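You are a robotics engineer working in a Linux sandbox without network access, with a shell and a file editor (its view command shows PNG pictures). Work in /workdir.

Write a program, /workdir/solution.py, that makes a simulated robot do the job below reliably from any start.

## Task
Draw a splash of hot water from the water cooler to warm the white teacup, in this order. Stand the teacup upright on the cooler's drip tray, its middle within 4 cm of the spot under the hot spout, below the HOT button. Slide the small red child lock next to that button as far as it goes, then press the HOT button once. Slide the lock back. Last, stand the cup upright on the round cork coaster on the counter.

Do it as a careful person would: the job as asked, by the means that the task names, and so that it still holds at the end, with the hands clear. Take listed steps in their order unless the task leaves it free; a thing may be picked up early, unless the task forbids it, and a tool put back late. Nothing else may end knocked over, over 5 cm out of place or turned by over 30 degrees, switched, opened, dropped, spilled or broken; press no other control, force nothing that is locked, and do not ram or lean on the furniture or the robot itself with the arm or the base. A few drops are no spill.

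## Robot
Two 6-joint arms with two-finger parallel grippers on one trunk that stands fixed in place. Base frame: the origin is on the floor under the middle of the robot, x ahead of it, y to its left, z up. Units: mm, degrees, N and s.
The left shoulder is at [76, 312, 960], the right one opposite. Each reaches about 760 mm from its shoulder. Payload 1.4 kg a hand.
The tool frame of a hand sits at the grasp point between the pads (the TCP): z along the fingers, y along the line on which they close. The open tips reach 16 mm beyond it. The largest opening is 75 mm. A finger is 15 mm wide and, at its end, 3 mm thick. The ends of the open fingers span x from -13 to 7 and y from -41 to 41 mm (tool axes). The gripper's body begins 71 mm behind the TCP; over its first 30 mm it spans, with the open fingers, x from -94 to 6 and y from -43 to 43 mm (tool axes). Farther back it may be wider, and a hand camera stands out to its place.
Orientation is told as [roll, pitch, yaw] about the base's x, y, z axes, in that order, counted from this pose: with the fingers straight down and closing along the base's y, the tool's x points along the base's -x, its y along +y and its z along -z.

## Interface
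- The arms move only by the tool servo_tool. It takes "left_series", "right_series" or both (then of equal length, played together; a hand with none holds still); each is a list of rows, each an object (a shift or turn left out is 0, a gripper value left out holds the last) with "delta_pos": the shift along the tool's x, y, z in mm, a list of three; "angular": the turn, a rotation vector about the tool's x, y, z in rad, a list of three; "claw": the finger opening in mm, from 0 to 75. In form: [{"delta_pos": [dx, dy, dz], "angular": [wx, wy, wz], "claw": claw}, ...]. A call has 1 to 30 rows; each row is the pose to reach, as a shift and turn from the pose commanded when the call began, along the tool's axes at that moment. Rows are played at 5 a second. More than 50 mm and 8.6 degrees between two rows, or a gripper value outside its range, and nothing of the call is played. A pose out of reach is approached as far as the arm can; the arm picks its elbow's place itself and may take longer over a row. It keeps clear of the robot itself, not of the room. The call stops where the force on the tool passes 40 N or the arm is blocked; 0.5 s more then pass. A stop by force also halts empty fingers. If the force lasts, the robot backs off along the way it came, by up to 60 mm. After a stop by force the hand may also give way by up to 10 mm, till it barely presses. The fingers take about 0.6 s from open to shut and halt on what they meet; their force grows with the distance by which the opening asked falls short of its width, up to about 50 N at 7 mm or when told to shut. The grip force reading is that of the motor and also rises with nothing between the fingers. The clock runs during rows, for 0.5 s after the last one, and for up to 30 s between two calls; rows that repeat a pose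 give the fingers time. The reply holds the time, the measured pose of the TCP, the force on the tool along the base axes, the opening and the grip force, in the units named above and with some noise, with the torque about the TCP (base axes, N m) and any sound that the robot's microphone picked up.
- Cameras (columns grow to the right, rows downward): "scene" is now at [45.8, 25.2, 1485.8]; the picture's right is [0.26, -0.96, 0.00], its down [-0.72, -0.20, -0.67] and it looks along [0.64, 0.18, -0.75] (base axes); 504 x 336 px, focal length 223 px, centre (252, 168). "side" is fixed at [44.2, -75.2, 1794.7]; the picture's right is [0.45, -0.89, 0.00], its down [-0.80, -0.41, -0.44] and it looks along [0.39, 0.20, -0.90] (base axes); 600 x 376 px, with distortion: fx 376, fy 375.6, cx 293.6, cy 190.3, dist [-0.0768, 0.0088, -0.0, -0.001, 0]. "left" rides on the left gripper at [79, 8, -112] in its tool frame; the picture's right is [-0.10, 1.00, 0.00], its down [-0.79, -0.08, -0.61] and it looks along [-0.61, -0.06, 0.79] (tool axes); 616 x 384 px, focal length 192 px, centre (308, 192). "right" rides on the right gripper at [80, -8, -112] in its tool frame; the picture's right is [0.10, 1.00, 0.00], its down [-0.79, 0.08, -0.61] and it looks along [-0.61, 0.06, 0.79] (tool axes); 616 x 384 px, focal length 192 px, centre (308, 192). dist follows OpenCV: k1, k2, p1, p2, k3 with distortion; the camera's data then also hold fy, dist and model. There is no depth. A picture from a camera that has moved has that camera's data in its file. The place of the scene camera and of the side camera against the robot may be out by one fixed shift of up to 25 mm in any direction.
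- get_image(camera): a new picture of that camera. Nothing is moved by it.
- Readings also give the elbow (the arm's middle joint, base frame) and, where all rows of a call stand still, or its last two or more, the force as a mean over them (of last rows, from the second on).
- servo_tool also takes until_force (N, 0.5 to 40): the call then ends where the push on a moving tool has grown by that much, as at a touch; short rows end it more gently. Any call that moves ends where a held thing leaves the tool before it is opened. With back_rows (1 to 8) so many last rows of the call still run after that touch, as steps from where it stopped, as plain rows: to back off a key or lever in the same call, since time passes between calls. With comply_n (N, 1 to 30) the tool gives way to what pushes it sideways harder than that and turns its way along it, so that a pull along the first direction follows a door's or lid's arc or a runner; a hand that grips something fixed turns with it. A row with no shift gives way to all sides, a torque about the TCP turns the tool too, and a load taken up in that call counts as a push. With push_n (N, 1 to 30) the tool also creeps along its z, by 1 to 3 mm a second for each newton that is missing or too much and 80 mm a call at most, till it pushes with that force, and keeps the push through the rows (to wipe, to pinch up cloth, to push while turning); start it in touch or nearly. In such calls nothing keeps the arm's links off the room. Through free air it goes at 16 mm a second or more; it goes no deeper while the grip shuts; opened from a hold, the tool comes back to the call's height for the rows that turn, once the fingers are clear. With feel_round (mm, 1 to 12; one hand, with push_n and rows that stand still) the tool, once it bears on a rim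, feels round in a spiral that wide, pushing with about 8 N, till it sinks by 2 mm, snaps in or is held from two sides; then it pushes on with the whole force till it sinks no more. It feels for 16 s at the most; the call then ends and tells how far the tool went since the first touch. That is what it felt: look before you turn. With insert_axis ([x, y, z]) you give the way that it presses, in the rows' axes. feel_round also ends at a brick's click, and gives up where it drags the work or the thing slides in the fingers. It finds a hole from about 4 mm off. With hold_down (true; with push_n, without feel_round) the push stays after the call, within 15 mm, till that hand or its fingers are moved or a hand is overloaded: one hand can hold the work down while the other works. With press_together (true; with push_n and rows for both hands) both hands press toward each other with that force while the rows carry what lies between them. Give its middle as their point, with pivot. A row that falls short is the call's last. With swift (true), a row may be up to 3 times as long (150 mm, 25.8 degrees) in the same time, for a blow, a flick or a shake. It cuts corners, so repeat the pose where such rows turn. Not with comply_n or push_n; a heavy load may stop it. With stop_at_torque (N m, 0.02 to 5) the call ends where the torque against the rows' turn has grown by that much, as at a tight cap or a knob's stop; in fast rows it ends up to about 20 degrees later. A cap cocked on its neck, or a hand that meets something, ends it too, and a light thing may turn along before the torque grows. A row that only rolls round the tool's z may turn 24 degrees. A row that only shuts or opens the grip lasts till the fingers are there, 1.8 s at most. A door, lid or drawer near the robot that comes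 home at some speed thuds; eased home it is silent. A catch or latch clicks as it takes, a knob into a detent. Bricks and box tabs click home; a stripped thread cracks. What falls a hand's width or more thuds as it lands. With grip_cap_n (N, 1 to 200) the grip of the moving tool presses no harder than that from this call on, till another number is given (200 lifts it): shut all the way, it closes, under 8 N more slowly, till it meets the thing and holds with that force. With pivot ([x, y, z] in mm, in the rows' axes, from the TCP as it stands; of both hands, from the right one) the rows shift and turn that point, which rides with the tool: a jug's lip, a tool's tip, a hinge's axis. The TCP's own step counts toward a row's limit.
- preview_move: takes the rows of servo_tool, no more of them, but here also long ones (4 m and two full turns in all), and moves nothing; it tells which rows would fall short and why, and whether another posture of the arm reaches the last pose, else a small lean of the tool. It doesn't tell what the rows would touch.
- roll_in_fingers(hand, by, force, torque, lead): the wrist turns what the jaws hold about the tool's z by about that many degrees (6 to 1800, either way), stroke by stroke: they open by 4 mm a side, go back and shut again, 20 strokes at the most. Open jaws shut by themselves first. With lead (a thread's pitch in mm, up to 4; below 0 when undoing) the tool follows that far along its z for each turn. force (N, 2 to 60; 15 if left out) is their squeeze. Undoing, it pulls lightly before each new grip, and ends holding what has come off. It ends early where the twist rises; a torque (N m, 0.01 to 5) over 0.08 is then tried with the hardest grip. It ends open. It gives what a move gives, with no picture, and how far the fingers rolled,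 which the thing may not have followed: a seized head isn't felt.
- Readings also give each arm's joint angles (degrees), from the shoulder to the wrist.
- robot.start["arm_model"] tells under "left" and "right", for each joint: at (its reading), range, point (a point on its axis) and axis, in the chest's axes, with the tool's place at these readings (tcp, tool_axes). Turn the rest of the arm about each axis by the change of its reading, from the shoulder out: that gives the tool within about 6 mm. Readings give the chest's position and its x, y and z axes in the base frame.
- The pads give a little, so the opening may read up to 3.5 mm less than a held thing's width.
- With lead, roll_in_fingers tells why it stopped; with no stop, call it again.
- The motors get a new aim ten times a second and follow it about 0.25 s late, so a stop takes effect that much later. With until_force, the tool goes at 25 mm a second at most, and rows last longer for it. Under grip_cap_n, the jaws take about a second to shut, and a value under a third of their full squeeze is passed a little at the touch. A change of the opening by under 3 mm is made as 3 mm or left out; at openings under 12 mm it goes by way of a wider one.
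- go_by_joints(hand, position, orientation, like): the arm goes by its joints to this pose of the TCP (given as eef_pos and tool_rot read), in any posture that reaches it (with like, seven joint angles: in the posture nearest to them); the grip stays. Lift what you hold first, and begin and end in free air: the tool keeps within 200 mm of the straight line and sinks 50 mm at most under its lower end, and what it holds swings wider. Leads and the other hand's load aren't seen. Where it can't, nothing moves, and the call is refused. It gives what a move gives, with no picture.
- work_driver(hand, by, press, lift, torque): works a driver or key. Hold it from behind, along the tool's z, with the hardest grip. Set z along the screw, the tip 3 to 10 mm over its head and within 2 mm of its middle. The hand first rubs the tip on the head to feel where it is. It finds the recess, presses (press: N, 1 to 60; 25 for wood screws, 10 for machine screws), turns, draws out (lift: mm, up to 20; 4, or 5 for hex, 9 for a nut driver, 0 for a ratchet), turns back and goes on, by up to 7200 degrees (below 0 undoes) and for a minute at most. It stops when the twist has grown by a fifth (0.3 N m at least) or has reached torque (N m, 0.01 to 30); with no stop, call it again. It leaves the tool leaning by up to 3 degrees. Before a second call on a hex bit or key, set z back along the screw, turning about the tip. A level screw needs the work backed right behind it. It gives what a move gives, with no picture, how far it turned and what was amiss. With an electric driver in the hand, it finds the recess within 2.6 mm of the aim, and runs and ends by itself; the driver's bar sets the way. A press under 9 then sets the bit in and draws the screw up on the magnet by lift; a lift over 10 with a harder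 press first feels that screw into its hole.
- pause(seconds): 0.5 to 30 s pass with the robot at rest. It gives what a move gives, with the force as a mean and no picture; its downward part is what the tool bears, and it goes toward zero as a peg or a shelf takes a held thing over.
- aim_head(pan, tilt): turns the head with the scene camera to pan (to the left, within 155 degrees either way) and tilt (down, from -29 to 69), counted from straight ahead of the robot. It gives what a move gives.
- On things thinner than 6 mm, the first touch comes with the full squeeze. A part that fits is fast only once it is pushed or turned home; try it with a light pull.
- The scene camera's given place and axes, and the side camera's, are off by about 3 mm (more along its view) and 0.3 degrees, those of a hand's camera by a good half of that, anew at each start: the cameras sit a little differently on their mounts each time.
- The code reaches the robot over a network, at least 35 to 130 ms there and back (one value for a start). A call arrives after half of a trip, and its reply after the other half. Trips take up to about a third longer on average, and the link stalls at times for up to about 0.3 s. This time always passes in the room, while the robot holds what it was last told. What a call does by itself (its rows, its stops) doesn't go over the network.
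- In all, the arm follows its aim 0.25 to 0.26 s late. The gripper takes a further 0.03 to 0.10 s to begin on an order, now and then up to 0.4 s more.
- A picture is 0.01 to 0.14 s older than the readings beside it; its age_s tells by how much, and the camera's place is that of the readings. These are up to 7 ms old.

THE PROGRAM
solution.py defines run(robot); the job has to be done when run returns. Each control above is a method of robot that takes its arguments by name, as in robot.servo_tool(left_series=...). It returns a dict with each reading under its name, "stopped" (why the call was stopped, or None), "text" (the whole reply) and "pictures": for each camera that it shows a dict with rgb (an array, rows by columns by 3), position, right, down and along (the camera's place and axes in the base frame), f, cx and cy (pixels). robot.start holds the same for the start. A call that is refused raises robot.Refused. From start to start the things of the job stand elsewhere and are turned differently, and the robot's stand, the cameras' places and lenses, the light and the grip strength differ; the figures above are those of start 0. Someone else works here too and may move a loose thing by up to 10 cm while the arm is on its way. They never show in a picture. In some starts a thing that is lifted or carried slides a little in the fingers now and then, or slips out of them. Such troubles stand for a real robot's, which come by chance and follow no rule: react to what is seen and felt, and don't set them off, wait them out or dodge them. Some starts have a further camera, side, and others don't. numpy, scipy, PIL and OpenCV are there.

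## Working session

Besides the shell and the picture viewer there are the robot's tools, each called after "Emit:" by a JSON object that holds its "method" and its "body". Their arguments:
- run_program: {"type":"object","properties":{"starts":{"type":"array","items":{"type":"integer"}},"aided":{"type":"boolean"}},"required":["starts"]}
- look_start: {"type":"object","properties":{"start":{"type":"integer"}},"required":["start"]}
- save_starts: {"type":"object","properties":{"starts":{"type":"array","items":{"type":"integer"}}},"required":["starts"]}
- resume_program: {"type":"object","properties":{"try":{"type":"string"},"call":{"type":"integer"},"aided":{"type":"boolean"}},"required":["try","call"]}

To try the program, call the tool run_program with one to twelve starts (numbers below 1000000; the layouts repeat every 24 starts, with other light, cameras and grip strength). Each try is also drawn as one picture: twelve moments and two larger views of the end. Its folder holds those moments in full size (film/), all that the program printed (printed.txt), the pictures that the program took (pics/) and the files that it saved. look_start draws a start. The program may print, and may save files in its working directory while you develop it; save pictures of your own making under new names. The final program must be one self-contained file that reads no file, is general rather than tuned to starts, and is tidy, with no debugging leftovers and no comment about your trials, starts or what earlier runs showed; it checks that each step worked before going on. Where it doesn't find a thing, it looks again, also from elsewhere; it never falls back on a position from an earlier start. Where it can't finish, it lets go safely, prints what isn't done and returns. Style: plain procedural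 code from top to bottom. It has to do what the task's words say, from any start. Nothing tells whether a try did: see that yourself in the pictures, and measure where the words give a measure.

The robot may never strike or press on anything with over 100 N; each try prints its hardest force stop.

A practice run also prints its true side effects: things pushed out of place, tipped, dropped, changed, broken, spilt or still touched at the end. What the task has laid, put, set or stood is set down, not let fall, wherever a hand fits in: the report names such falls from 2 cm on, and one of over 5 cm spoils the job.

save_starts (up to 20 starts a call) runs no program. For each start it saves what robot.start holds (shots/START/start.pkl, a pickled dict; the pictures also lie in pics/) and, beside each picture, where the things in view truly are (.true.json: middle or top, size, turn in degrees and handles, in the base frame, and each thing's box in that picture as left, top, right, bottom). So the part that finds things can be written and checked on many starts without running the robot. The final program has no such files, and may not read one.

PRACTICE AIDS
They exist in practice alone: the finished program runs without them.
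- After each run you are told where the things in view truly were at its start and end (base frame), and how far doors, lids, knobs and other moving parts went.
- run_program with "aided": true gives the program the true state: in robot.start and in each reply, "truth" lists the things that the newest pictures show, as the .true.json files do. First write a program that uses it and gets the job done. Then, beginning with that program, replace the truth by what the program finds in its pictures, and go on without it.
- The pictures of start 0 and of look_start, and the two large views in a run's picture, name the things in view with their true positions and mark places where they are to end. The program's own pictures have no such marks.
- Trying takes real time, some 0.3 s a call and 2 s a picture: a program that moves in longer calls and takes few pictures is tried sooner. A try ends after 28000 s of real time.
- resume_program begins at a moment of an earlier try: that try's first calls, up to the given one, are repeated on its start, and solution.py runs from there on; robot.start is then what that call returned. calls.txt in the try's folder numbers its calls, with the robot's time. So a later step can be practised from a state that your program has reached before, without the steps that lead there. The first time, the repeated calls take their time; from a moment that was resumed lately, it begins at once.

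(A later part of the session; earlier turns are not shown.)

```bash
cd /workdir; cat solution.py | sed -n 1,560p
```

```text
"""Warm the white teacup with a splash of hot water from the water cooler.

Lengths are in mm, angles in degrees, places in the robot's base frame. A hand
truly lies a little off its readings, so each hand measures what it is about to
touch with its own camera, and contact is felt by the hand ceasing to follow.
"""
from itertools import product
from types import SimpleNamespace

import cv2
import numpy as np
from scipy.ndimage import distance_transform_edt, gaussian_filter1d, map_coordinates
from scipy.optimize import least_squares
from scipy.spatial.transform import Rotation

UP = np.array([0.0, 0.0, 1.0])
FINGERS_DOWN = np.diag([-1.0, 1.0, -1.0])
HEADINGS = np.arange(-180, 180, 3.0)
WORKTOP_HEIGHT = 910.0

# Columns: brightness, yellowness and redness, scaled so that 1 is a clear difference.
CONTRAST = np.array([[1, 1, 1], [1, 1, -1], [1, -2, 0]]) / [0.35, 0.05, 0.04]

# Round things are outlines of (depth below the top, radius).
CUP = [(0, 42.5), (1, 43), (6, 42.6), (12, 42), (19, 41), (26, 39.7), (32, 38),
       (37, 36.2), (42, 33.6), (47, 30.2), (52, 25.8), (62, 20)]
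CUP_HANDLE = [(6, 44), (5, 51), (8, 59), (14, 64), (19, 65), (24, 64), (31, 59), (36, 51), (41, 44), (44, 34)]
COASTER = [(0, 44.5)]
CUP_HEIGHT = 62.0
CUP_TOE = np.array([20.0, 0, -CUP_HEIGHT])
COASTER_HEIGHT = 6.0

# The cooler's parts, from the middle of the HOT button's face: x inward, y left, z up.
HOT = np.array([3.0, 0, 0])
COLD = np.array([3.0, -120, 0])
LOCK = np.array([0.5, 65, 0])
LOCK_TRAVEL = 22.0
UNDER_SPOUT = np.array([72.0, 0, -300])
GRILLE = np.array([[17.0, 53, -300], [132, 53, -300], [132, -173, -300], [17, -173, -300]])

# The robot: ranges of the six working joints, lengths of the links, and places in the tool's frame.
HANDS = ("left", "right")
JOINT_RANGES = np.array([[-148, 173], [-88, 118], [25, 175], [-88, 88], [2, 178], [-118, 118]])
UPPER_ARM, FOREARM, WRIST_LINK = 264.0, 252.3, 74.0
ELBOW_KINK = 13.76
WRIST = (-43.6, 0, -166.5)
HAND_CAMERA = (79, 0, -112)
FINGERTIP = 16.0
HEAD_VIEWS = [(5, 52), (25, 56), (-35, 52), (45, 50), (-65, 50), (0, 38)]

# How the fingers are tilted, and where they are from the middle of the cup's rim: x away from the handle, z up.
HANDLE_TILT = 52.0
PANEL_TILT = 72.0
HANDLE_GRASP = (-56, 0, -24)
BEFORE_HANDLE = (-70, 0, -20)
LOOK_ON_COUNTER = (-78, 0, 55)
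LOOK_ON_TRAY = (-100, 0, 25)

CARRY_HEIGHT = 24.0
MOST_FORCE = 33.0
LIGHT_PINCH, FULL_PINCH = 4.0, 200.0
TRIES = 4
STEP_TRIES = 6


class Mishap(Exception):
    """A step did not work, but may on another try."""


class Unfinished(Exception):
    """A step did not work and cannot be put right."""


# ---------------------------------------------------------------- geometry

def unit(v):
    return v / np.linalg.norm(v, axis=-1, keepdims=True)


def wrap(degrees):
    return (degrees + 180) % 360 - 180


def heading(degrees):
    angle = np.radians(degrees)
    return np.stack([np.cos(angle), np.sin(angle), 0 * angle], -1)


def bearing(v):
    return np.degrees(np.arctan2(v[1], v[0]))


def gap(a, b):
    """Distance between two places as seen from above."""
    return np.linalg.norm((a - b)[..., :2], axis=-1)


def turn(rotation_vector):
    return Rotation.from_rotvec(rotation_vector, degrees=True).as_matrix()


def yawed(yaw):
    return turn(yaw * UP)


def aim(yaw, tilt, roll=0.0):
    """Tool axes with the fingers tilted from straight down toward a heading."""
    return Rotation.from_euler("ZXY", [yaw, roll, -tilt], degrees=True).as_matrix() @ FINGERS_DOWN


def grid(centre, reach, step, heights=(0,)):
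    span = np.arange(-reach, reach + 1, step)
    return centre + np.stack(np.meshgrid(span, span, heights), -1).reshape(-1, 3)


# ---------------------------------------------------------------- pictures

def camera_axes(pic):
    return np.column_stack([pic["right"], pic["down"], pic["along"]])


def project(pic, points):
    local = (points - pic["position"]) @ camera_axes(pic)
    return local[..., :2] / np.maximum(local[..., 2:], 1.0) * pic["f"] + [pic["cx"], pic["cy"]]


def sight_line(pic, pixel):
    return unit(camera_axes(pic) @ np.r_[(pixel - [pic["cx"], pic["cy"]]) / pic["f"], 1.0])


def sample(image, pixels):
    """The image's channels at these pixels, NaN outside it."""
    at = [pixels[..., 1], pixels[..., 0]]
    return np.stack([map_coordinates(image[..., k], at, order=1, cval=np.nan)
                     for k in range(image.shape[2])], -1)


def colour_cues(rgb):
    """Brightness, yellowness and redness, scaled so that 1 is a clear difference."""
    total = rgb.sum(-1, keepdims=True) + 30
    return np.concatenate([np.log(total) * CONTRAST[0, 0], rgb @ CONTRAST[:, 1:] / total], -1)


def unlikeness(own, other):
    """How much a colour differs from a thing's own, where 1 is a clear difference."""
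    return np.linalg.norm((other - own) @ CONTRAST, axis=-1) / (own.sum(-1) + 30)


def likely_places(pic, shape, tops, colour_fits):
    """The places where the colour is even within a round thing's outline and steps across it, best first."""
    depth, radius = np.array(shape).T
    sights = tops - depth.max() / 3 * UP - pic["position"]
    distance = np.linalg.norm(sights, axis=1)[:, None, None]
    across = unit(np.cross(sights, UP))
    ways = heading(np.arange(7.5, 360, 15)) @ np.stack([across, unit(np.cross(sights, across)), sights], 1)
    normals = ways - 40 * sights[:, None] / distance ** 2
    flat = normals * [1, 1, 0]
    ring = (radius * np.linalg.norm(flat, axis=2)[..., None] - depth * normals[..., 2:]).argmax(2)
    edge = tops[:, None] + radius[ring, None] * unit(flat) - depth[ring, None] * UP
    margin = np.maximum(4.5, 1.6 * distance / pic["f"])
    inner, outer = (sample(pic["soft"], project(pic, edge + k * margin * ways)) for k in (-1, 1))
    grain = np.concatenate([sample(pic["grain"], project(pic, edge - k * margin * ways)) for k in (2.5, 4.5)], 1)

    def share(values, full, unseen):
        return np.nan_to_num(np.minimum(values / full, 1), nan=unseen).mean(1)

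    score = (share(unlikeness(inner, outer), 1.1, 0.5) - share(unlikeness(inner, np.roll(inner, 1, 1)), 1.5, 0.8) / 2
             - share(grain[..., 0], 0.3, 0.8) / 4)
    score[~colour_fits(*np.median(np.nan_to_num(colour_cues(inner) - colour_cues(outer)), axis=1).T)] = 0
    found = []
    while len(found) < 8 and score.max() > 0.25:
        best = score.argmax()
        found.append(tops[best])
        score[np.linalg.norm(tops - tops[best], axis=1) < 20] = 0
    return found


def posed(pose, points):
    """Points of a thing whose pose is its top's middle and its lean about x and y."""
    return points @ turn([pose[3], pose[4], 0]).T + pose[:3]


def solid(shape):
    return np.vstack([radius * heading(np.arange(0, 360, 3.0)) - depth * UP for depth, radius in shape])


def outline(pic, pose, body):
    """Points spread evenly along a body's outline, and their outward normals in the picture."""
    pixels = project(pic, posed(pose, body))
    corners = cv2.convexHull(pixels.astype(np.float32), returnPoints=False)[:, 0]
    corners = np.r_[corners, corners[0]]
    run = np.r_[0, np.cumsum(np.linalg.norm(np.diff(pixels[corners], axis=0), axis=1))]
    stops = np.linspace(0, run[-1], 90, endpoint=False)
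    points = np.column_stack([np.interp(stops, run, body[corners, k]) for k in range(3)])
    edge = project(pic, posed(pose, points))
    normals = unit(np.roll(edge, -1, 0) - np.roll(edge, 1, 0))[:, ::-1] * [1, -1]
    return points, normals * np.sign(np.sum(normals * (edge - edge.mean(0))))


def colour_edges(pic, pixels, normals, reach):
    """Where the colour steps along each normal, and how clearly (0 to 1)."""
    offsets = np.linspace(-2 * reach, 2 * reach, 49)
    strips = sample(pic["soft"], pixels[:, None] + offsets[:, None] * normals[:, None])
    unlike = unlikeness(strips[:, 2:12].mean(1, keepdims=True), strips)
    level = np.clip(np.median(unlike[:, 34:], axis=1, keepdims=True), 0.8, 6)
    total = np.cumsum(np.minimum(unlike / level, 1), axis=1)
    rise = np.nan_to_num(total[:, 16:] - 2 * total[:, 8:-8] + total[:, :-16]) / 8
    shift = offsets[8:-8][rise.argmax(1)] + reach / 24
    return pixels + normals * shift[:, None], np.clip((rise.max(1) - 0.25) / 0.4, 0, 1)


def near_lip(pic, pose, reach, width):
    """The bright line of the cup's near rim: model points, normals, pixels and clearness."""
    points = 41.5 * heading(bearing(pic["position"] - pose[:3]) + np.linspace(-50, 50, 25))
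    pixels = project(pic, posed(pose, points))
    normals = unit(np.gradient(pixels, axis=0))[:, ::-1] * [1, -1]
    offsets = np.linspace(-reach, reach, 25)
    below, on, above = (sample(pic["cues"], pixels[:, None] + (offsets + side)[:, None] * normals[:, None])[..., 0]
                        for side in (-width, 0, width))
    ridge = np.nan_to_num(on - np.maximum(below, above))
    return points, normals, pixels + normals * offsets[ridge.argmax(1)][:, None], np.clip(ridge.max(1) / 0.15, 0, 1)


def colour_step(pic, pixels, others):
    return np.nan_to_num(unlikeness(sample(pic["soft"], pixels), sample(pic["soft"], others)))


def crispness(pic, pixels, normals, width):
    """Near 1 where the colour steps across a line but not along its inner side, near 0 in clutter."""
    inner, along = pixels - 3 * width * normals, width * normals[:, ::-1] * [1, -1]
    across = colour_step(pic, pixels - width * normals, pixels + width * normals)
    lengthwise = colour_step(pic, inner - along, inner + along)
    return (across - lengthwise) / (across + lengthwise + 0.1)


def fit_round(pic, shape, top, height, height_doubt):
    """Fit an upright round thing to its outline; the fit's quality is above 1 where it is plain to see."""
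    body = solid(shape)
    middle = np.r_[top[:2], height, 0, 0]
    slack = np.r_[200, 200, height_doubt, [7 * pic["lean_doubt"]] * 2]
    pose = np.clip(np.r_[top, 0, 0], middle - 0.9 * slack, middle + 0.9 * slack)
    scale = pic["f"] / np.linalg.norm(top - pic["position"])
    for search in (8, 5, 3, 3):
        reach = max(search * scale, 2.5)
        points, normals = outline(pic, pose, body)
        seen, weight = colour_edges(pic, project(pic, posed(pose, points)), normals, reach)
        parts = [(points, normals, seen, weight * np.where(points[:, 2] < -45, 0.5, 1))]
        if shape is CUP:
            parts.append(near_lip(pic, pose, reach, max(2.5 * scale, 1.5)))
        points, normals, seen, weight = map(np.concatenate, zip(*parts))

        def misses(pose):
            return np.sum((project(pic, posed(pose, points)) - seen) * normals, axis=1)

        def costs(pose):
            off = misses(pose) / max(reach / 5, 0.6)
            return np.r_[np.sign(off) * np.sqrt(weight * np.log1p(off ** 2)), pose[3:] / pic["lean_doubt"]]

        pose = least_squares(costs, pose, bounds=(middle - slack, middle + slack)).x
    width = max(1.5 * scale, 1.0)
    share = np.mean((np.abs(misses(pose)) < width) & (weight > 0.3))
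    points, normals = outline(pic, pose, body)
    pixels = project(pic, posed(pose, points))
    inner, outer = (sample(pic["cues"], pixels + k * width * normals) for k in (-3, 3))
    return SimpleNamespace(top=pose[:3], pose=pose, quality=share + crispness(pic, pixels, normals, width).mean(),
                           contrast=np.median(np.nan_to_num(inner - outer), axis=0))


def find_round(pic, shape, tops, height_doubt, colour_fits):
    """The best fit of a round thing with its top near one of these places, or None."""
    fits = [fit_round(pic, shape, top, np.median(tops[:, 2]), height_doubt)
            for top in likely_places(pic, shape, tops, colour_fits)]
    return max((fit for fit in fits if fit.quality > 0.8 and colour_fits(*fit.contrast)),
               key=lambda fit: fit.quality, default=None)


def find_cup(pic, rims, height_doubt):
    return find_round(pic, CUP, rims, height_doubt,
                      lambda bright, yellow, red: (bright > -1.4) & (yellow < 0.5) | (bright > 2))


def find_coaster(pic, tops, height_doubt):
    return find_round(pic, COASTER, tops, height_doubt,
                      lambda bright, yellow, red: (bright > -1.2) & (yellow > 1.0) & (red < 0.7 * yellow))


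def stands_on_cork(pic, cup):
    """Whether the ground in front of the cup's foot and to both sides of it is yellower than that farther out."""
    ways = heading(bearing(pic["position"] - cup.top) + np.linspace(-75, 75, 45))
    *near, far = (sample(pic["cues"], project(pic, posed(cup.pose, radius * ways - CUP_HEIGHT * UP)))[:, 1]
                  for radius in (27, 33, 90))
    sectors = np.median(np.reshape(near, (len(near), 3, -1)), axis=2).max(0)
    return sectors.min() > np.nanmedian(far) + 2.2


def swing_in_grip(pic, here, axes):
    """Degrees by which the cup has swung down about the hold on its handle, for a hand in this pose."""
    quality, swing = 0.55, 0.0
    for angle in range(0, 61, 10):
        frame = aim(0, HANDLE_TILT + angle) @ axes.T
        turned = {key: frame @ pic[key] for key in ("right", "down", "along")}
        fit = fit_round(dict(pic, position=frame @ (pic["position"] - here) + HANDLE_GRASP, **turned),
                        CUP, np.zeros(3), 0, 10)
        if fit.quality > quality:
            seen, usual = (foot - HANDLE_GRASP for foot in (posed(fit.pose, -CUP_HEIGHT * UP), -CUP_HEIGHT * UP))
            quality, swing = fit.quality, angle + bearing(usual[::2]) - bearing(seen[::2])
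    return swing


def handle_evidence(pic, cup):
    """For each of HEADINGS, how much speaks for the handle pointing that way; 0 where it would be hidden."""
    depth, radius = np.array(CUP_HANDLE).T
    loop = np.vstack([np.column_stack([radius, side + 0 * radius, -depth]) for side in (-5, 5)])
    body = cv2.convexHull(project(pic, posed(cup.pose, solid(CUP) * [1.04, 1.04, 1])).astype(np.float32))
    lip = np.nanmedian(sample(pic["cues"], project(pic, posed(cup.pose, 41.5 * heading(HEADINGS)))), axis=0)
    width = max(1.5 * pic["f"] / np.linalg.norm(cup.top - pic["position"]), 1.0)
    toward = heading(bearing(pic["position"] - cup.top))
    evidence = []
    for angle in HEADINGS:
        points, normals = outline(pic, cup.pose, loop @ yawed(angle).T)
        pixels = project(pic, posed(cup.pose, points))
        beside = np.array([cv2.pointPolygonTest(body, pixel, False) < 0 for pixel in pixels.tolist()])
        visible = (beside | (points @ toward > 40)) & (gap(points, UP) > 48)
        crisp = np.mean([crispness(pic, pixels + k * width * normals, normals, width) for k in (-1, 0, 1)], axis=0)
        unlike = np.linalg.norm(sample(pic["cues"], pixels - 2 * width * normals) - lip, axis=1)
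        evidence.append(np.nansum((crisp - np.minimum(unlike / 7, 0.3))[visible]))
    return gaussian_filter1d(evidence, 0.8, mode="wrap")


def likeliest_heading(evidence):
    """The heading with the most evidence, and whether it is well ahead of all others."""
    best = HEADINGS[evidence.argmax()]
    return best, evidence.max() - evidence[np.abs(wrap(HEADINGS - best)) > 25].max() > 4


def blobs(mask, least):
    """Middle and area of each patch in a mask, lettering filled in."""
    contours = cv2.findContours(mask.astype(np.uint8), cv2.RETR_EXTERNAL, cv2.CHAIN_APPROX_SIMPLE)[0]
    moments = [cv2.moments(cv2.convexHull(contour)) for contour in contours]
    found = [(np.array([m["m10"], m["m01"]]) / m["m00"], m["m00"]) for m in moments if m["m00"] >= least]
    return sorted(found, key=lambda blob: -blob[1])[:40]


def cooler_points(pose, points):
    """Points of the cooler, whose pose is its place, its lean about x and y and its heading."""
    return posed(pose, points @ yawed(pose[5]).T)


def fit_cooler(pic, pixels, start, corners=None):
    """Fit the cooler's pose and the lock's slide to the lock, HOT, COLD and, if given, the grille's corners."""
    def misses(x):
        parts = np.array([LOCK + x[6] * UP, HOT, COLD])
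        off = (project(pic, cooler_points(x, parts)) - pixels).ravel()
        if corners is not None:
            off = np.r_[off, 0.6 * (project(pic, cooler_points(x, GRILLE)) - corners).ravel()]
        return off

    def doubts(x):
        past_stops = x[6] - np.clip(x[6], -1, LOCK_TRAVEL + 1)
        return np.r_[x[3:5] / pic["lean_doubt"] / 4, (x[5] - start[5]) / 30, past_stops]

    x = least_squares(lambda x: np.r_[misses(x), doubts(x)], start).x
    return SimpleNamespace(pose=x, pixels=pixels, slide=x[6], miss=np.abs(np.r_[misses(x), doubts(x)]).max())


def find_buttons(pic):
    """The cooler by its small red lock, red HOT and blue COLD button in a row, or None."""
    r, g, b = cv2.split(pic["rgb"].astype(np.float32))
    reds = blobs((r > 1.8 * g) & (r > 1.6 * b) & (r > 70) & (b > 0.7 * g), 8)
    blues = blobs((b > 1.7 * r) & (b > 1.2 * g) & (b > 90), 15)
    fits = []
    for lock, hot, cold in product(reds, reds, blues):
        span = cold[0] - hot[0]
        along, aside = np.array([span, span[::-1] * [1, -1]]) @ (lock[0] - hot[0]) / (span @ span + 1)
        if not (-0.9 < along < -0.25 and abs(aside) < 0.3 and 0.02 < hot[1] / (span @ span) < 0.25
                and 0.15 < lock[1] / hot[1] < 1.0 and 0.35 < cold[1] / hot[1] < 2.8):
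            continue
        sight = sight_line(pic, hot[0])
        distance = 120 / np.linalg.norm(sight - sight_line(pic, cold[0]))
        fit = fit_cooler(pic, np.array([lock[0], hot[0], cold[0]]),
                         np.r_[pic["position"] + distance * sight, 0, 0, bearing(sight), 0])
        if fit.miss < 2.5 and abs(fit.pose[2] - WORKTOP_HEIGHT) < 150:
            fits.append(fit)
    return min(fits, key=lambda fit: fit.miss, default=None)


def find_grille(pic, buttons):
    """The cooler fitted to its buttons and to the bright bars of its drip tray, or None."""
    expected = project(pic, cooler_points(buttons.pose, GRILLE))
    pitch = int(np.linalg.norm(expected[0] - expected[3]) / 13) | 1
    grey = cv2.GaussianBlur(pic["rgb"].min(2), (0, 0), 0.6)
    bars = cv2.morphologyEx(grey, cv2.MORPH_TOPHAT, np.ones((1, pitch), np.uint8))
    region = cv2.fillConvexPoly(np.zeros_like(grey), expected.astype(np.int32), 1)
    region = cv2.dilate(region, np.ones((51, 51), np.uint8)) > 0
    if not region.any():
        return None
    mask = ((bars > 0.35 * np.percentile(bars[region], 97)) & region).astype(np.uint8)
    mask = cv2.morphologyEx(mask, cv2.MORPH_CLOSE, np.ones((1, pitch + 2), np.uint8))
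    mask = cv2.morphologyEx(mask, cv2.MORPH_OPEN, np.ones((5, 5), np.uint8))
    contours = cv2.findContours(mask, cv2.RETR_EXTERNAL, cv2.CHAIN_APPROX_NONE)[0]
    if not contours:
        return None
    hull = cv2.convexHull(max(contours, key=cv2.contourArea)).astype(np.float32)
    if len(hull) < 4:
        return None
    corners = cv2.approxPolyN(hull, 4).reshape(4, 2)
    apart = np.linalg.norm((expected - expected.mean(0))[:, None] - (corners - corners.mean(0)), axis=2)
    fit = fit_cooler(pic, buttons.pixels, buttons.pose, corners[apart.argmin(1)])
    return fit if fit.miss < 3.0 else None


def find_counter(pic):
    """The coaster and the places of the worktop round it, each with its distance from an edge, or None."""
    step = 8
    places = grid(np.array([400.0, 0, WORKTOP_HEIGHT]), 800, step)
    coaster = find_coaster(pic, places[(places[:, 0] > 100) & (gap(places, UP) < 950)] + COASTER_HEIGHT * UP, 0.1)
    if coaster is None or coaster.quality < 1.3:
        return None
    cues = sample(pic["cues"], project(pic, places))
    near = gap(places, coaster.top)
    off = cues - np.nanmedian(cues[(near > 55) & (near < 100)], axis=0)
    alike = (off[:, 0] > -1.3) & (np.abs(off[:, 2]) < 1.5) | (near < 50)
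    size = round(len(places) ** 0.5)
    mask = cv2.medianBlur(alike.reshape(size, size).astype(np.uint8), 5)
    mask = cv2.morphologyEx(mask, cv2.MORPH_OPEN, cv2.getStructuringElement(cv2.MORPH_ELLIPSE, (7, 7)))
    labels = cv2.connectedComponents(mask)[1]
    top = labels == labels.flat[near.argmin()]
    top = distance_transform_edt(distance_transform_edt(~top) * step <= 120) * step > 120
    room = distance_transform_edt(top) * step
    return SimpleNamespace(coaster=coaster.top, places=places[top.ravel()], room=room[top])


# ---------------------------------------------------------------- arms

def shoulder(bot, hand):
    return np.array(bot.now["chest position"]) + [60, 300 if hand == "left" else -300, 0]


def nearer_hand(bot, place):
    return min(HANDS, key=lambda hand: gap(shoulder(bot, hand), place))


def outward(bot, hand, place):
    return bearing(place - shoulder(bot, hand))


def leeway(bot, hand, place, axes):
    """Degrees that the tightest joint has left with the tool in this pose; below 0 it is out of reach."""
    if gap(place + axes @ HAND_CAMERA, shoulder(bot, hand)) < 110:
        return -1.0  # the hand's camera would meet the shoulder
    wrist = place + axes @ WRIST - shoulder(bot, hand)
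    ahead = heading(bearing(wrist))
    aside = np.cross(UP, ahead)
    x, _, z = axes.T
    pitch = np.arctan2(z @ ahead, z[2]) % (2 * np.pi)
    link = np.sin(pitch) * ahead + np.cos(pitch) * UP
    forearm_end = wrist - WRIST_LINK * link
    out, up = forearm_end @ ahead - 20, forearm_end[2]
    bend = np.arccos(np.clip((out ** 2 + up ** 2 - UPPER_ARM ** 2 - FOREARM ** 2) / (2 * UPPER_ARM * FOREARM), -1, 1))
    lift = np.arctan2(out, up) - np.arctan2(FOREARM * np.sin(bend), UPPER_ARM + FOREARM * np.cos(bend))
    elbow = bend + np.radians(ELBOW_KINK)
    swivel = np.cross(aside, link)
    mirror = 1 if hand == "right" else -1
    joints = np.degrees([mirror * np.arctan2(ahead[1], ahead[0]), lift, elbow, pitch - lift - elbow,
                         np.pi / 2 - mirror * np.arcsin(z @ aside), np.arctan2(x @ np.cross(z, swivel), x @ swivel)])
    return min((joints - JOINT_RANGES[:, 0]).min(), (JOINT_RANGES[:, 1] - joints).min())


def tool(bot, hand):
    """The measured place and axes of a hand."""
    axes = Rotation.from_euler("xyz", bot.now[hand + "_tool_rot"], degrees=True).as_matrix() @ FINGERS_DOWN
    return np.array(bot.now[hand + "_eef_pos"], float), axes


def down_at_tray(bot, hand):
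    return tool(bot, hand)[0][2] < WORKTOP_HEIGHT - 150


def note_release(bot):
    """Remember that the cup has left the fingers, and whether that was at the drip tray."""
    bot.cup_on_tray = down_at_tray(bot, bot.held.hand)
    bot.held = None


def play(bot, hand, rows, **options):
    """Play rows, and complain if they are stopped or the cup leaves the fingers."""
    reply = bot.robot.servo_tool(**{hand + "_series": rows}, **options)
    bot.now.update(reply)
    bot.clicked |= "click" in str(reply.get("heard"))
    if bot.held and bot.held.hand == hand and reply[hand + "_opening"] < bot.held.least_opening:
        note_release(bot)
        raise Mishap("the cup slipped out of the fingers")
    if reply["stopped"]:
        raise Mishap(f"the {hand} arm was stopped ({reply['stopped']})")


def nudge(bot, hand, shift):
    """Shift the command without turning the tool."""
    local = tool(bot, hand)[1].T @ shift
    count = int(np.linalg.norm(local) // 15) + 1
    play(bot, hand, [{"delta_pos": (local * k / count).tolist()} for k in range(1, count + 1)])


def move(bot, hand, place, axes, step=30.0, within=None):
    """Go straight to a pose, gently and turning about the cup if one is held; if asked, to within so many mm."""
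    holding = bot.held and bot.held.hand == hand
    pivot, step, turn_step = (bot.held.offset, min(step, 20), 5) if holding else (np.zeros(3), step, 6)
    for correction in range(5 if within else 1):
        here, facing = tool(bot, hand)
        spin = Rotation.from_matrix(facing.T @ axes).as_rotvec(degrees=True)
        if correction and np.linalg.norm(place - here) < within and np.linalg.norm(spin) < 2:
            break
        shift = facing.T @ (place + axes @ pivot - here) - pivot
        count = int(min(30, 1 + max(np.linalg.norm(shift) / step, np.linalg.norm(spin) / turn_step)))
        shares = np.arange(1, count + 1) / count * (0.8 if correction else 1)
        play(bot, hand, [{"delta_pos": (pivot + share * shift - turn(share * spin) @ pivot).tolist(),
                          "angular": np.radians(share * spin).tolist()} for share in shares])
    if np.linalg.norm(tool(bot, hand)[0] - place) > (12 if within else 45):
        raise Mishap(f"the {hand} hand did not get to where it was sent")
    if holding:
        bot.held.trail.append((place, axes))


def grip(bot, hand, opening):
    """Set the fingers and return the opening that they come to."""
    play(bot, hand, [{"claw": opening}] * 4, grip_cap_n=FULL_PINCH)
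    return bot.now[hand + "_opening"]


def force(bot, hand):
    return np.array(bot.now[hand + "_contact_force"], float)


def feel(bot, hand, way, limit, lag_at_touch=8.0, least=0.0, yielding=False):
    """Creep along a way until the hand stops following, then ease off; returns how far it went.

    The hand keeps to its line or, if yielding, gives way to what pushes it sideways.
    """
    start = tool(bot, hand)[0]
    went, sent = [0.0], [np.zeros(3)]
    while went[-1] < limit:
        aside = 0.4 * force(bot, hand) if yielding else 0.7 * (start - tool(bot, hand)[0])
        sent.append(sent[-1] + 3 * way + np.clip(aside - (aside @ way) * way, -3, 3))
        nudge(bot, hand, sent[-1] - sent[-2])
        went.append((tool(bot, hand)[0] - start) @ way)
        lag = sent[-1] @ way - went[-1]
        stalled = len(went) > 3 and went[-1] - went[-3] < 2.2 and lag > lag_at_touch and went[-1] >= least
        if stalled or np.linalg.norm(force(bot, hand)) > MOST_FORCE or lag > 90:
            eased = min(sent, key=lambda command: abs(command @ way - went[-1] - lag_at_touch / 2))
            nudge(bot, hand, eased - sent[-1])
            break
    return went[-1]


def park(bot, hand, swing=55):
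    """Draw a hand up and back to its own side, out of the head's view."""
    here, axes = tool(bot, hand)
    base = shoulder(bot, hand)
    yaw = swing if hand == "left" else -swing
    goal = base + 270 * heading(yaw) + 90 * UP
```

```bash
cd /workdir; cat solution.py | sed -n 560,1113p
```

```text
    goal = base + 270 * heading(yaw) + 90 * UP
    if gap(here, goal) > 60:
        now = outward(bot, hand, here)
        move(bot, hand, base + np.clip(gap(here, base), 270, 330) * heading(now) + 90 * UP, aim(now, 35))
        if abs(now - yaw) > 60:
            move(bot, hand, base + 290 * heading((now + yaw) / 2) + 90 * UP, aim((now + yaw) / 2, 35))
    move(bot, hand, goal, aim(yaw, 35), within=10)


def swing_toward(bot, hand, place):
    """Swing a raised hand round its shoulder until it faces a place."""
    base = shoulder(bot, hand)
    now, yaw = outward(bot, hand, tool(bot, hand)[0]), outward(bot, hand, place)
    if abs(yaw - now) > 40:
        for between in np.linspace(now, yaw, int(abs(yaw - now) // 60) + 2)[1:]:
            move(bot, hand, base + 290 * heading(between) + 100 * UP, aim(between, 35))


# ---------------------------------------------------------------- looking

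def picture(bot, camera):
    pic = dict(bot.robot.get_image(camera=camera)["pictures"][camera])
    for key in ("position", "right", "down", "along"):
        pic[key] = np.array(pic[key], float)
    pic["soft"] = cv2.GaussianBlur(pic["rgb"].astype(np.float32), (0, 0), 0.7)
    pic["grain"] = unlikeness(cv2.GaussianBlur(pic["soft"], (0, 0), 2), pic["soft"])[..., None]
    pic["cues"] = colour_cues(pic["soft"])
    pic["lean_doubt"] = 0.05 if camera == "scene" else 2.0
    return pic


def levelled(bot, hand, pose):
    """A thing's place for the hand that sees it, given how upright things seem to lean in its picture."""
    here = tool(bot, hand)[0]
    return here + turn([pose[3], pose[4], 0]).T @ (pose[:3] - here)


def search_room(bot, finder, what, cameras=("scene",)):
    """Look round, with the head turned and the arms swung in several ways, until the finder finds something."""
    views = np.roll(HEAD_VIEWS, -bot.attempt, axis=0).tolist()
    for swing in (55, 10, 85):
        for hand in HANDS:
            park(bot, hand, swing)
        for pan, tilt in views:
            bot.now.update(bot.robot.aim_head(pan=pan, tilt=tilt))
            bot.now.update(bot.robot.pause(seconds=0.5))
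            for camera in cameras if [pan, tilt] == views[0] else ("scene",):
                found = finder(picture(bot, camera))
                if found is not None:
                    return found
    raise Unfinished(f"{what} cannot be seen")


def locate_cup(bot):
    """The place of the rim of the cup on the worktop, as the head sees it."""
    def finder(pic):
        bot.counter = bot.counter or find_counter(pic)
        if bot.counter is None:
            return None
        places = bot.counter.places
        in_reach = np.minimum(*(gap(places, shoulder(bot, hand)) for hand in HANDS)) < 720
        return find_cup(pic, places[in_reach] + CUP_HEIGHT * UP, 0.1)

    return search_room(bot, finder, "the upright cup by the coaster").top


def locate_coaster(bot):
    """Bring the coaster's place up to date, unless the head finds it covered; if moved, it has to be measured anew."""
    def finder(pic):
        coaster = find_coaster(pic, bot.counter.places + COASTER_HEIGHT * UP, 0.1)
        return coaster.top if coaster and coaster.quality > 1.3 else bot.counter.coaster

    top = search_room(bot, finder, "the coaster")
    if gap(top, bot.counter.coaster) > 25:
        bot.coaster = None
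    bot.counter.coaster = top


def places_round(guess):
    return grid(guess, 120, 5, (-24, -12, 0, 12, 24))


def close_look(bot, hand, finder, guess, viewpoint, what):
    """Measure a round thing with a hand's camera; a faint or unexpected find has to be seen twice."""
    glimpsed, level = False, guess[2]
    for sidestep in (0, 10, -10, 20, -20):
        place, axes = viewpoint(guess)
        if leeway(bot, hand, place, axes) < 0:
            break
        move(bot, hand, place + sidestep * axes[:, 1] + abs(sidestep) / 2 * UP, axes, within=6)
        pic = picture(bot, hand)
        found = finder(pic, places_round(np.r_[guess[:2], level]), 40)
        if found is not None:
            found.pic, found.place = pic, levelled(bot, hand, found.pose)
            off = np.linalg.norm(found.place - guess)
            if off < 22 and found.quality > 1.1 or off < 12 and glimpsed:
                return found
            guess, glimpsed = found.place, True
    raise Mishap(f"the {hand} hand did not see {what}")


def inspect_cup(bot, hand, rim):
    """The cup's rim and the way its handle points, seen from as steeply above as the arm allows."""
    def viewpoint(rim):
        for tilt in range(5, 60, 5):
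            axes = aim(outward(bot, hand, rim) + swerve, tilt)
            place = rim - 20 * UP - axes @ [28, 0, 100]
            if leeway(bot, hand, place, axes) > 6:
                break
        return place, axes

    swing_toward(bot, hand, rim)
    evidence = np.zeros(len(HEADINGS))
    for swerve in (0, 35, -35):
        if swerve and leeway(bot, hand, *viewpoint(rim)) < 6:
            continue
        cup = close_look(bot, hand, find_cup, rim, viewpoint, "the cup")
        evidence += handle_evidence(cup.pic, cup)
        rim, (handle, sure) = cup.place, likeliest_heading(evidence)
        if sure:
            break
    return rim, handle


def measure_cooler(bot):
    """Find the cooler, and measure it with the camera of the hand that will work it."""
    rough = search_room(bot, find_buttons, "the cooler's buttons", ("scene",) + HANDS).pose
    hand = bot.server = nearer_hand(bot, rough[:3])
    bot.hot, bot.facing = rough[:3], rough[5]
    swing_toward(bot, hand, bot.hot)
    grip(bot, hand, 0)
    for offset in ([-130, -55, 90], [-150, -45, 110], [-115, -70, 100], [-165, -55, 85]):
        move(bot, hand, at_cooler(bot, offset), aim(bot.facing, 35), within=6)
        pic = picture(bot, hand)
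        buttons = find_buttons(pic)
        fit = buttons and find_grille(pic, buttons)
        if fit:
            bot.hot, bot.facing = levelled(bot, hand, fit.pose), fit.pose[5]
            return
    raise Mishap("the cooler's buttons and drip tray cannot be made out")


def at_cooler(bot, offset):
    return bot.hot + yawed(bot.facing) @ offset


# ---------------------------------------------------------------- handling the cup

def handle_pose(rim, yaw, offset=HANDLE_GRASP):
    return rim + yawed(yaw) @ offset, aim(yaw, HANDLE_TILT)


def rim_pose(rim, yaw, tilt, side, height=-8):
    return rim + yawed(yaw) @ [2, 40 * side, height], aim(yaw, tilt, -7 * side)


def handle_leeway(bot, hand, rim, yaw):
    """The joints' leeway for looking at the cup and taking its handle along a heading."""
    if abs(wrap(yaw - outward(bot, hand, rim))) > 55:
        return -1.0
    return min(leeway(bot, hand, *handle_pose(rim, yaw, offset))
               for offset in (LOOK_ON_COUNTER, BEFORE_HANDLE, HANDLE_GRASP))


def best_heading(bot, hands, rim):
    """The heading of a hold on the handle that suits these hands best."""
    def merit(hand, yaw):
        room = np.mean([min(handle_leeway(bot, hand, rim, yaw + error), 15) for error in (-8, 0, 0, 8)])
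        return room - abs(yaw - outward(bot, hand, rim)) / 5

    return max(range(-120, 121, 4), key=lambda yaw: min(merit(hand, yaw) for hand in hands))


def sight_before_grasp(bot, hand, rim, handle, viewpoint):
    """The rim's place from close by, after checking that a cup that was moved has not been turned."""
    cup = close_look(bot, hand, find_cup, rim, viewpoint, "the cup")
    seen, sure = likeliest_heading(handle_evidence(cup.pic, cup))
    if not bot.cup_on_tray and (gap(cup.place, rim) > 45 or sure and abs(wrap(seen - handle)) > 25):
        raise Mishap("the cup does not stand as it did")
    return cup.place


def close_on_cup(bot, hand, rim, widths):
    """Shut the fingers and check that they hold a part of the cup that wide."""
    if not widths[0] < grip(bot, hand, 0) < widths[1]:
        raise Mishap("the fingers missed the cup")
    here, axes = tool(bot, hand)
    bot.held = SimpleNamespace(hand=hand, offset=axes.T @ (rim - here), least_opening=widths[0] / 2,
                               trail=[(here, axes)])


def take_handle(bot, hand, rim, yaw, look_from):
    """Take the cup by its handle, approaching along a heading, and lift it a little; returns where its rim was."""
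    grip(bot, hand, 75)
    rim = sight_before_grasp(bot, hand, rim, yaw + 180, lambda rim: handle_pose(rim, yaw, look_from))
    place, axes = handle_pose(rim, yaw)
    if leeway(bot, hand, place, axes) < 0:
        raise Mishap("the cup's handle is out of reach")
    grip(bot, hand, 55)
    move(bot, hand, *handle_pose(rim, yaw, BEFORE_HANDLE), step=15, within=4)
    move(bot, hand, place, axes, step=8, within=2.5)
    close_on_cup(bot, hand, rim, (7, 24))
    move(bot, hand, place + CARRY_HEIGHT * UP - 10 * heading(yaw), axes, step=8, within=5)
    return rim


def set_down(bot, hand, place, axes, allowance=0.0):
    """Carry the cup to just above this pose of the hand, lower it until it stands, and let go.

    A cup that has swung touches early, and is rolled upright on its foot.
    """
    move(bot, hand, place + allowance + CARRY_HEIGHT * UP, axes, within=3)
    way = -unit(allowance + CARRY_HEIGHT * UP)
    nudge(bot, hand, 7 * way)
    room = (place - tool(bot, hand)[0]) @ way
    if feel(bot, hand, way, room + 30, least=room - (3 if np.any(allowance) else 20)) >= room + 30:
        raise Mishap("the cup met nothing to stand on")
    note_release(bot)
    grip(bot, hand, bot.now[hand + "_opening"] + 40)


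def swing_shift(swing):
    """The shift of the hand that keeps the front of the cup's foot in place as the cup swings down in the fingers."""
    toe = CUP_TOE - HANDLE_GRASP
    return toe - turn([0, swing, 0]) @ toe


def over_worktop(bot, place):
    distances = gap(bot.counter.places, place)
    return place[2] > WORKTOP_HEIGHT and distances.min() < 10 and bot.counter.room[distances.argmin()] > 35


def draw_off_handle(bot, hand, rim, yaw):
    move(bot, hand, *handle_pose(rim, yaw, (-88, 0, 0)), step=12)
    grip(bot, hand, 75)


def roll_upright(bot, hand, swing):
    """Rest a cup that has swung on the worktop below it, roll it upright on its foot under a light pinch, let go."""
    here, axes = tool(bot, hand)
    yaw = bearing(axes[:, 2])
    clearance = here[2] - HANDLE_GRASP[2] - swing_shift(swing)[2] - bot.rim_level[hand]
    feel(bot, hand, -UP, max(clearance, 0) + 12, lag_at_touch=5)
    swing = swing_in_grip(picture(bot, hand), *tool(bot, hand))
    place = tool(bot, hand)[0] - yawed(yaw) @ swing_shift(swing)
    note_release(bot)
    play(bot, hand, [{"claw": 0}] * 3, grip_cap_n=LIGHT_PINCH)
    for angle in np.linspace(swing, 0, 4)[1:]:
        move(bot, hand, place + yawed(yaw) @ swing_shift(angle), axes, step=4)
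    grip(bot, hand, 50)
    draw_off_handle(bot, hand, place - yawed(yaw) @ HANDLE_GRASP, yaw)


def swing_allowance(bot, hand, yaw):
    """The shift of the hand that makes up for the cup having swung down in the fingers.

    At the drip tray it is only upward, as the wrist is close to the buttons there. A cup that has swung far is
    not carried on if it can be stood on the worktop.
    """
    here, axes = tool(bot, hand)
    swing = swing_in_grip(picture(bot, hand), here, axes)
    rim = here - yawed(bearing(axes[:, 2])) @ (swing_shift(swing) + HANDLE_GRASP)
    if swing > 20 and over_worktop(bot, rim):
        roll_upright(bot, hand, swing)
        raise Mishap("the cup swung down in the fingers")
    forward, _, up = swing_shift(swing if swing > 8 else 0)
    return up * UP + (0 if down_at_tray(bot, hand) else forward) * heading(yaw)


def leave_cup(bot, hand, rim, yaw):
    """Bring the cup by its handle to a place, watching how it hangs, set it down and draw the fingers off it."""
    place, axes = handle_pose(rim, yaw)
    away = (tool(bot, hand)[0] - place) * [1, 1, 0]
    for short in (away * 85 / max(gap(away, UP), 85), 0):
        move(bot, hand, place + short + CARRY_HEIGHT * UP + swing_allowance(bot, hand, yaw), axes)
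    set_down(bot, hand, place, axes, swing_allowance(bot, hand, yaw))
    draw_off_handle(bot, hand, rim, yaw)


def transfer_spot(bot):
    """The rim's place for a cup on free worktop, as near to the hand that works the cooler as is safe."""
    counter = bot.counter
    free = counter.places[(counter.room >= 80) & (gap(counter.places, counter.coaster) > 105)]
    free = free[gap(free, shoulder(bot, bot.server)) > 400]
    if not len(free):
        raise Unfinished("there is no free place on the counter")
    return free[gap(free, shoulder(bot, bot.server)).argmin()] + CUP_HEIGHT * UP


def plan_turn(bot, hand, rim, handle, spot, wanted):
    """Tilt, side of the rim and the two headings that bring the handle nearest to the wanted way."""
    def headings(place, tilt, side):
        return [(off, outward(bot, hand, place) + off) for off in range(-90, 91, 6)
                if all(leeway(bot, hand, *rim_pose(place, outward(bot, hand, place) + off, tilt, side, height)) > 6
                       for height in (-8, 55))]

    plans = []
    for tilt, side in product((26, 36, 46), (1, -1)):
        for (off, take), (off_after, put) in product(headings(rim, tilt, side), headings(spot, tilt, side)):
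            if abs(wrap(handle - take - 90 * side)) > 75 and abs(put - take) < 170:
                cost = 4 * abs(wrap(handle + put - take - wanted)) + tilt + (off ** 2 + off_after ** 2) / 80
                plans.append((cost, tilt, side, take, put))
    if not plans:
        raise Mishap("the cup is out of reach")
    return min(plans)[1:]


def turn_cup(bot, hand, rim, handle, spot, wanted):
    """Carry the cup by its rim to the spot, turning its handle toward the wanted way."""
    tilt, side, take, put = plan_turn(bot, hand, rim, handle, spot, wanted)
    grip(bot, hand, 42)
    rim = sight_before_grasp(bot, hand, rim, handle, lambda rim: rim_pose(rim, take, tilt, side, 55))
    place, axes = rim_pose(rim, take, tilt, side)
    move(bot, hand, place + 30 * UP, axes, step=15, within=4)
    move(bot, hand, place, axes, step=10, within=3)
    close_on_cup(bot, hand, rim, (2, 12))
    move(bot, hand, place + CARRY_HEIGHT * UP, axes, step=8, within=5)
    spot = np.r_[spot[:2], rim[2]]
    set_down(bot, hand, *rim_pose(spot, put, tilt, side))
    move(bot, hand, *rim_pose(spot, put, tilt, side, 60), step=15)
    return spot


def fetch_from_counter(bot, taker):
    """End with the cup's handle in the taker's fingers, just above the counter."""
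    rim = locate_cup(bot)
    hand = nearer_hand(bot, rim)
    rim, handle = inspect_cup(bot, hand, rim)
    for turns in range(TRIES):
        if handle_leeway(bot, taker, rim, handle + 180) > 4:
            break
        if turns == TRIES - 1:
            raise Mishap("the cup's handle could not be turned toward the hand")
        spot = transfer_spot(bot)
        rim = turn_cup(bot, hand, rim, handle, spot, best_heading(bot, [taker], spot) + 180)
        rim, handle = inspect_cup(bot, hand, rim)
    if hand != taker:
        park(bot, hand)
        swing_toward(bot, taker, rim)
    bot.rim_level[taker] = take_handle(bot, taker, rim, handle + 180, LOOK_ON_COUNTER)[2]


def pass_cooler(bot, down):
    """Lead the hand along the cooler's front, down to the drip tray or up from it."""
    route = [[-165, 10, 100], [-135, 0, -125], [-100, 0, -225]]
    for offset in route if down else route[::-1]:
        move(bot, bot.server, at_cooler(bot, offset), aim(bot.facing, HANDLE_TILT))


def wanted_on_tray(bot):
    """The rim's place: under the spout, but a little to the front so that the wrist keeps off the buttons."""
    return at_cooler(bot, UNDER_SPOUT + [-13, 0, CUP_HEIGHT])


def fetch_from_tray(bot):
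    swing_toward(bot, bot.server, bot.hot)
    pass_cooler(bot, down=True)
    take_handle(bot, bot.server, wanted_on_tray(bot), bot.facing, LOOK_ON_TRAY)


def cup_to_tray(bot):
    hand, rim = bot.server, wanted_on_tray(bot)
    if bot.cup_on_tray:
        fetch_from_tray(bot)
    else:
        fetch_from_counter(bot, hand)
        pass_cooler(bot, down=True)
    leave_cup(bot, hand, rim, bot.facing)
    cup = close_look(bot, hand, find_cup, rim, lambda rim: handle_pose(rim, bot.facing, LOOK_ON_TRAY), "the cup")
    if gap(cup.place, rim) > 15:
        raise Mishap("the cup does not stand under the hot spout")
    pass_cooler(bot, down=False)


def put_aside(bot, hand, taker):
    """Stand the held cup on free worktop where the taker can get at its handle."""
    spot = np.r_[transfer_spot(bot)[:2], bot.rim_level[hand] + 2]
    yaw = best_heading(bot, [hand, taker], spot)
    leave_cup(bot, hand, spot, yaw)
    move(bot, hand, *handle_pose(spot, yaw, LOOK_ON_COUNTER), step=20)
    park(bot, hand)


def measure_coaster(bot, hand, yaw):
    """Measure the coaster with the empty hand."""
    def viewpoint(top):
        return handle_pose(top + CUP_HEIGHT * UP, yaw, LOOK_ON_COUNTER)

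    swing_toward(bot, hand, bot.counter.coaster)
    bot.coaster = close_look(bot, hand, find_coaster, bot.counter.coaster, viewpoint, "the coaster").place


def cup_to_coaster(bot):
    locate_coaster(bot)
    hand, rim = bot.server, bot.counter.coaster + CUP_HEIGHT * UP
    if handle_leeway(bot, hand, rim, best_heading(bot, [hand], rim)) < 12:
        hand = nearer_hand(bot, rim)
    if bot.cup_on_tray and hand != bot.server:
        fetch_from_tray(bot)
        pass_cooler(bot, down=False)
        put_aside(bot, bot.server, hand)
    yaw = best_heading(bot, [hand], rim)
    if bot.coaster is None:
        measure_coaster(bot, hand, yaw)
    if bot.cup_on_tray:
        fetch_from_tray(bot)
        pass_cooler(bot, down=False)
    else:
        fetch_from_counter(bot, hand)
    rim = bot.coaster + CUP_HEIGHT * UP
    leave_cup(bot, hand, rim, yaw)
    cup = close_look(bot, hand, find_cup, rim, lambda rim: handle_pose(rim, yaw, LOOK_ON_COUNTER), "the cup")
    if not stands_on_cork(cup.pic, cup):
        bot.coaster = None
        take_handle(bot, hand, cup.place, yaw, LOOK_ON_COUNTER)
        put_aside(bot, hand, hand)
        raise Mishap("the coaster was not under the cup")
    if gap(cup.place, bot.coaster) > 20:
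        raise Mishap("the cup does not stand in the middle of the coaster")
    park(bot, hand)


# ---------------------------------------------------------------- working the cooler

def look_at_panel(bot):
    """The places of HOT and of the lock for the hand, and how far the lock is slid up."""
    hand = bot.server
    swing_toward(bot, hand, bot.hot)
    grip(bot, hand, 38)
    for offset in ([-55, 63, 48], [-75, 45, 62], [-70, 70, 65], [-90, 20, 60]):
        move(bot, hand, at_cooler(bot, offset), aim(bot.facing, PANEL_TILT), within=6)
        fit = find_buttons(picture(bot, hand))
        if fit and np.linalg.norm(fit.pose[:3] - bot.hot) < 45:
            hot, lock = cooler_points(fit.pose, np.array([[0, 0, 0], LOCK + fit.slide * UP]))
            return hot, lock, fit.slide
    raise Mishap("the cooler's buttons cannot be made out")


def slide_lock(bot, goal):
    """Pinch the lock and slide it to its upper or lower stop, until it is seen to be there."""
    hand, axes, inward = bot.server, aim(bot.facing, PANEL_TILT), heading(bot.facing)
    way = UP if goal else -UP
    for attempt in range(TRIES + 1):
        _, lock, slide = look_at_panel(bot)
        if abs(slide - goal) < 3:
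            return
        if attempt == TRIES:
            raise Unfinished("the child lock does not slide")
        place = lock - FINGERTIP * axes[:, 2]
        move(bot, hand, place - 18 * inward, axes, step=15, within=2.5)
        move(bot, hand, place - 4 * inward, axes, step=5, within=2.5)
        feel(bot, hand, inward, 16, lag_at_touch=5)
        nudge(bot, hand, -7 * inward)
        if 14 < grip(bot, hand, 0) < 25:
            feel(bot, hand, way, 32, lag_at_touch=18 + 12 * attempt, least=abs(slide - goal) - 3, yielding=True)
        grip(bot, hand, 38)
        nudge(bot, hand, -35 * inward)


def open_lock(bot):
    slide_lock(bot, LOCK_TRAVEL)


def shut_lock(bot):
    slide_lock(bot, 0)


def press_hot(bot):
    """Press HOT with the shut fingertips until it clicks, and come off it at once; never after it has clicked."""
    hand, axes, inward = bot.server, aim(bot.facing, PANEL_TILT), heading(bot.facing)
    if bot.attempt and bot.clicked:
        return
    bot.clicked = False
    hot = look_at_panel(bot)[0]
    grip(bot, hand, 0)
    place = hot - FINGERTIP * axes[:, 2]
    move(bot, hand, place - 25 * inward, axes, step=15, within=3)
    move(bot, hand, place - 10 * inward, axes, step=5, within=2.5)
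    sent = 0
    while not bot.clicked and sent < 60 and np.linalg.norm(force(bot, hand)) < MOST_FORCE:
        nudge(bot, hand, 3 * inward)
        sent += 3
    nudge(bot, hand, 3 * inward)
    nudge(bot, hand, -(sent + 25) * inward)
    if not bot.clicked:
        raise Mishap("the HOT button did not click")


# ---------------------------------------------------------------- the job

def withdraw(bot):
    """Take a held cup back the way it came, and bring both hands clear of everything."""
    if bot.held:
        hand, trail = bot.held.hand, bot.held.trail
        for pose in trail[:0:-1]:
            move(bot, hand, *pose)
        set_down(bot, hand, *trail[0])
    for hand in HANDS:
        here, axes = tool(bot, hand)
        depth, beside, height = yawed(-bot.facing) @ (here - bot.hot)
        at_cooler_front = hand == bot.server and beside < 200 and height < 70
        if not (at_cooler_front and height > -100 and bot.now[hand + "_opening"] < 3):
            grip(bot, hand, min(bot.now[hand + "_opening"] + 25, 75))
        if at_cooler_front:
            move(bot, hand, at_cooler(bot, [min(depth, -110), beside, height + 5]), axes, step=15)
            for level in (max(height, -125), 100):
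                move(bot, hand, at_cooler(bot, [-150, 0, level]), aim(bot.facing, HANDLE_TILT))
        elif here[2] < WORKTOP_HEIGHT + 115:
            move(bot, hand, np.r_[here[:2], WORKTOP_HEIGHT + 125], axes, step=15)
        park(bot, hand)


def get_clear(bot):
    """Withdraw, trying again if that is hindered too."""
    for _ in range(TRIES):
        try:
            return withdraw(bot)
        except (Mishap, bot.robot.Refused) as trouble:
            print(f"Trouble while withdrawing: {trouble}.")


def succeeds(bot, step):
    """Do a step, getting clear and beginning it again after a mishap."""
    for attempt in range(STEP_TRIES):
        bot.attempt = attempt
        try:
            step(bot)
            return True
        except (Mishap, Unfinished, ValueError, bot.robot.Refused) as trouble:
            print(f"Trouble: {trouble}.")
            get_clear(bot)
            if isinstance(trouble, Unfinished) or bot.held:
                break
    return False


def run(robot):
    bot = SimpleNamespace(robot=robot, now=dict(robot.start), attempt=0, server=None, hot=np.zeros(3), facing=0.0,
                          counter=None, coaster=None, rim_level={}, held=None, cup_on_tray=False, clicked=False)
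    to_do = {measure_cooler: "find the water cooler",
             cup_to_tray: "stand the cup under the hot spout",
             open_lock: "slide the child lock open",
             press_hot: "press HOT",
             shut_lock: "slide the child lock back",
             cup_to_coaster: "stand the cup on the coaster"}
    for step in list(to_do):
        if not succeeds(bot, step):
            if step in (open_lock, press_hot) and succeeds(bot, shut_lock):
                del to_do[shut_lock]
                get_clear(bot)
            print("Not done:", "; ".join(to_do.values()))
            return
        del to_do[step]
    print("Done: the cup stands on the coaster with its splash of hot water.")
```

```bash
cd /workdir; cat dev/mont.py; cat dev/corkset.py | head -60; cat dev/mk.sh; python dev/mont.py 044_start1060 0 125 view/a.png
```

```text
import sys,glob,cv2,numpy as np
run,lo,hi=sys.argv[1],int(sys.argv[2]),int(sys.argv[3])
fs=[f for f in sorted(glob.glob(run+'/pics/*.png')) if lo<=int(f.split('/')[-1][:3])<=hi]
T=[]
for f in fs:
    im=cv2.imread(f)
    if 'left' in f.split('/')[-1] or 'right' in f.split('/')[-1]: im=cv2.rotate(im[0:260,108:508],cv2.ROTATE_180)
    im=cv2.resize(im,(360,234));cv2.putText(im,f.split('/')[-1][:-4],(4,16),0,.55,(0,0,255),2);T.append(im)
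while len(T)%4:T.append(0*T[0])
cv2.imwrite(sys.argv[4],np.vstack([np.hstack(T[i:i+4]) for i in range(0,len(T),4)]))
print(len(fs))
import sys,glob,json,cv2,numpy as np,importlib.util,pickle,os
from types import SimpleNamespace as N
from multiprocessing import Pool
sp=importlib.util.spec_from_file_location('s','/workdir/dev/final_v1.py');S=importlib.util.module_from_spec(sp);sp.loader.exec_module(S)
def load(j):
    m=json.load(open(j));rgb=cv2.imread(j[:-4]+'png')[...,::-1].copy()
    class R:
        def get_image(s,camera): return {'pictures':{camera:dict(m,rgb=rgb)}}
    return S.picture(N(robot=R()),'right')
def toolpose(j,m):
    s=1 if 'left' in os.path.basename(j) else -1
    M=np.column_stack([[-.1*s,1,0],[-.79,-.08*s,-.61],[-.61,-.06*s,.79]])
    A=np.column_stack([m['right'],m['down'],m['along']])@np.linalg.inv(M)
    return np.array(m['position'])-A@[79,8*s,-112],A
def one(j):
    m=json.load(open(j));p,A=toolpose(j,m)
    tilt=np.degrees(np.arccos(-A[2,2]/np.linalg.norm(A[:,2])))
    if abs(tilt-52)>5 or not 990<p[2]<1065: return
    guess=p-S.yawed(S.bearing(A[:,2]))@S.LOOK_ON_COUNTER
    pic=load(j);cup=S.find_cup(pic,S.places_round(guess),40)
    if cup is None or S.gap(cup.top,guess)>45: return
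    return j,cup.pose,cup.quality
if __name__=='__main__':
    js=[j for j in sorted(glob.glob('runs/0[1-3]*/pics/*.json')) if 'true' not in j and ('_left' in j or '_right' in j) and '/000_' not in j]
    print(len(js))
    with Pool(os.cpu_count()) as P: out=[o for o in P.map(one,js,20) if o]
    pickle.dump(out,open('dev/corkset.pkl','wb'));print(len(out))
cd /workdir; cat src/a_head.py src/b_vision.py src/c_vision2.py src/d_motion.py src/e_task.py > solution.py
if [ "$1" != final ]; then cat dev/wrap.py >> solution.py; fi
python -m pyflakes solution.py 2>/dev/null; python -c "import ast;ast.parse(open('solution.py').read())"; wc -l solution.pyTraceback (most recent call last):
  File "/workdir/dev/mont.py", line 10, in <module>
    cv2.imwrite(sys.argv[4],np.vstack([np.hstack(T[i:i+4]) for i in range(0,len(T),4)]))
                            ~~~~~~~~~^^^^^^^^^^^^^^^^^^^^^^^^^^^^^^^^^^^^^^^^^^^^^^^^^^
    return _nx.concatenate(arrs, 0, dtype=dtype, casting=casting)
           ~~~~~~~~~~~~~~~^^^^^^^^^^^^^^^^^^^^^^^^^^^^^^^^^^^^^^^
ValueError: need at least one array to concatenate
```

```bash
cd /workdir; python dev/mont.py runs/044_start1060 1 125 view/a.png; python dev/mont.py runs/044_start1060 126 260 view/b.png
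```

```text
18
31
```

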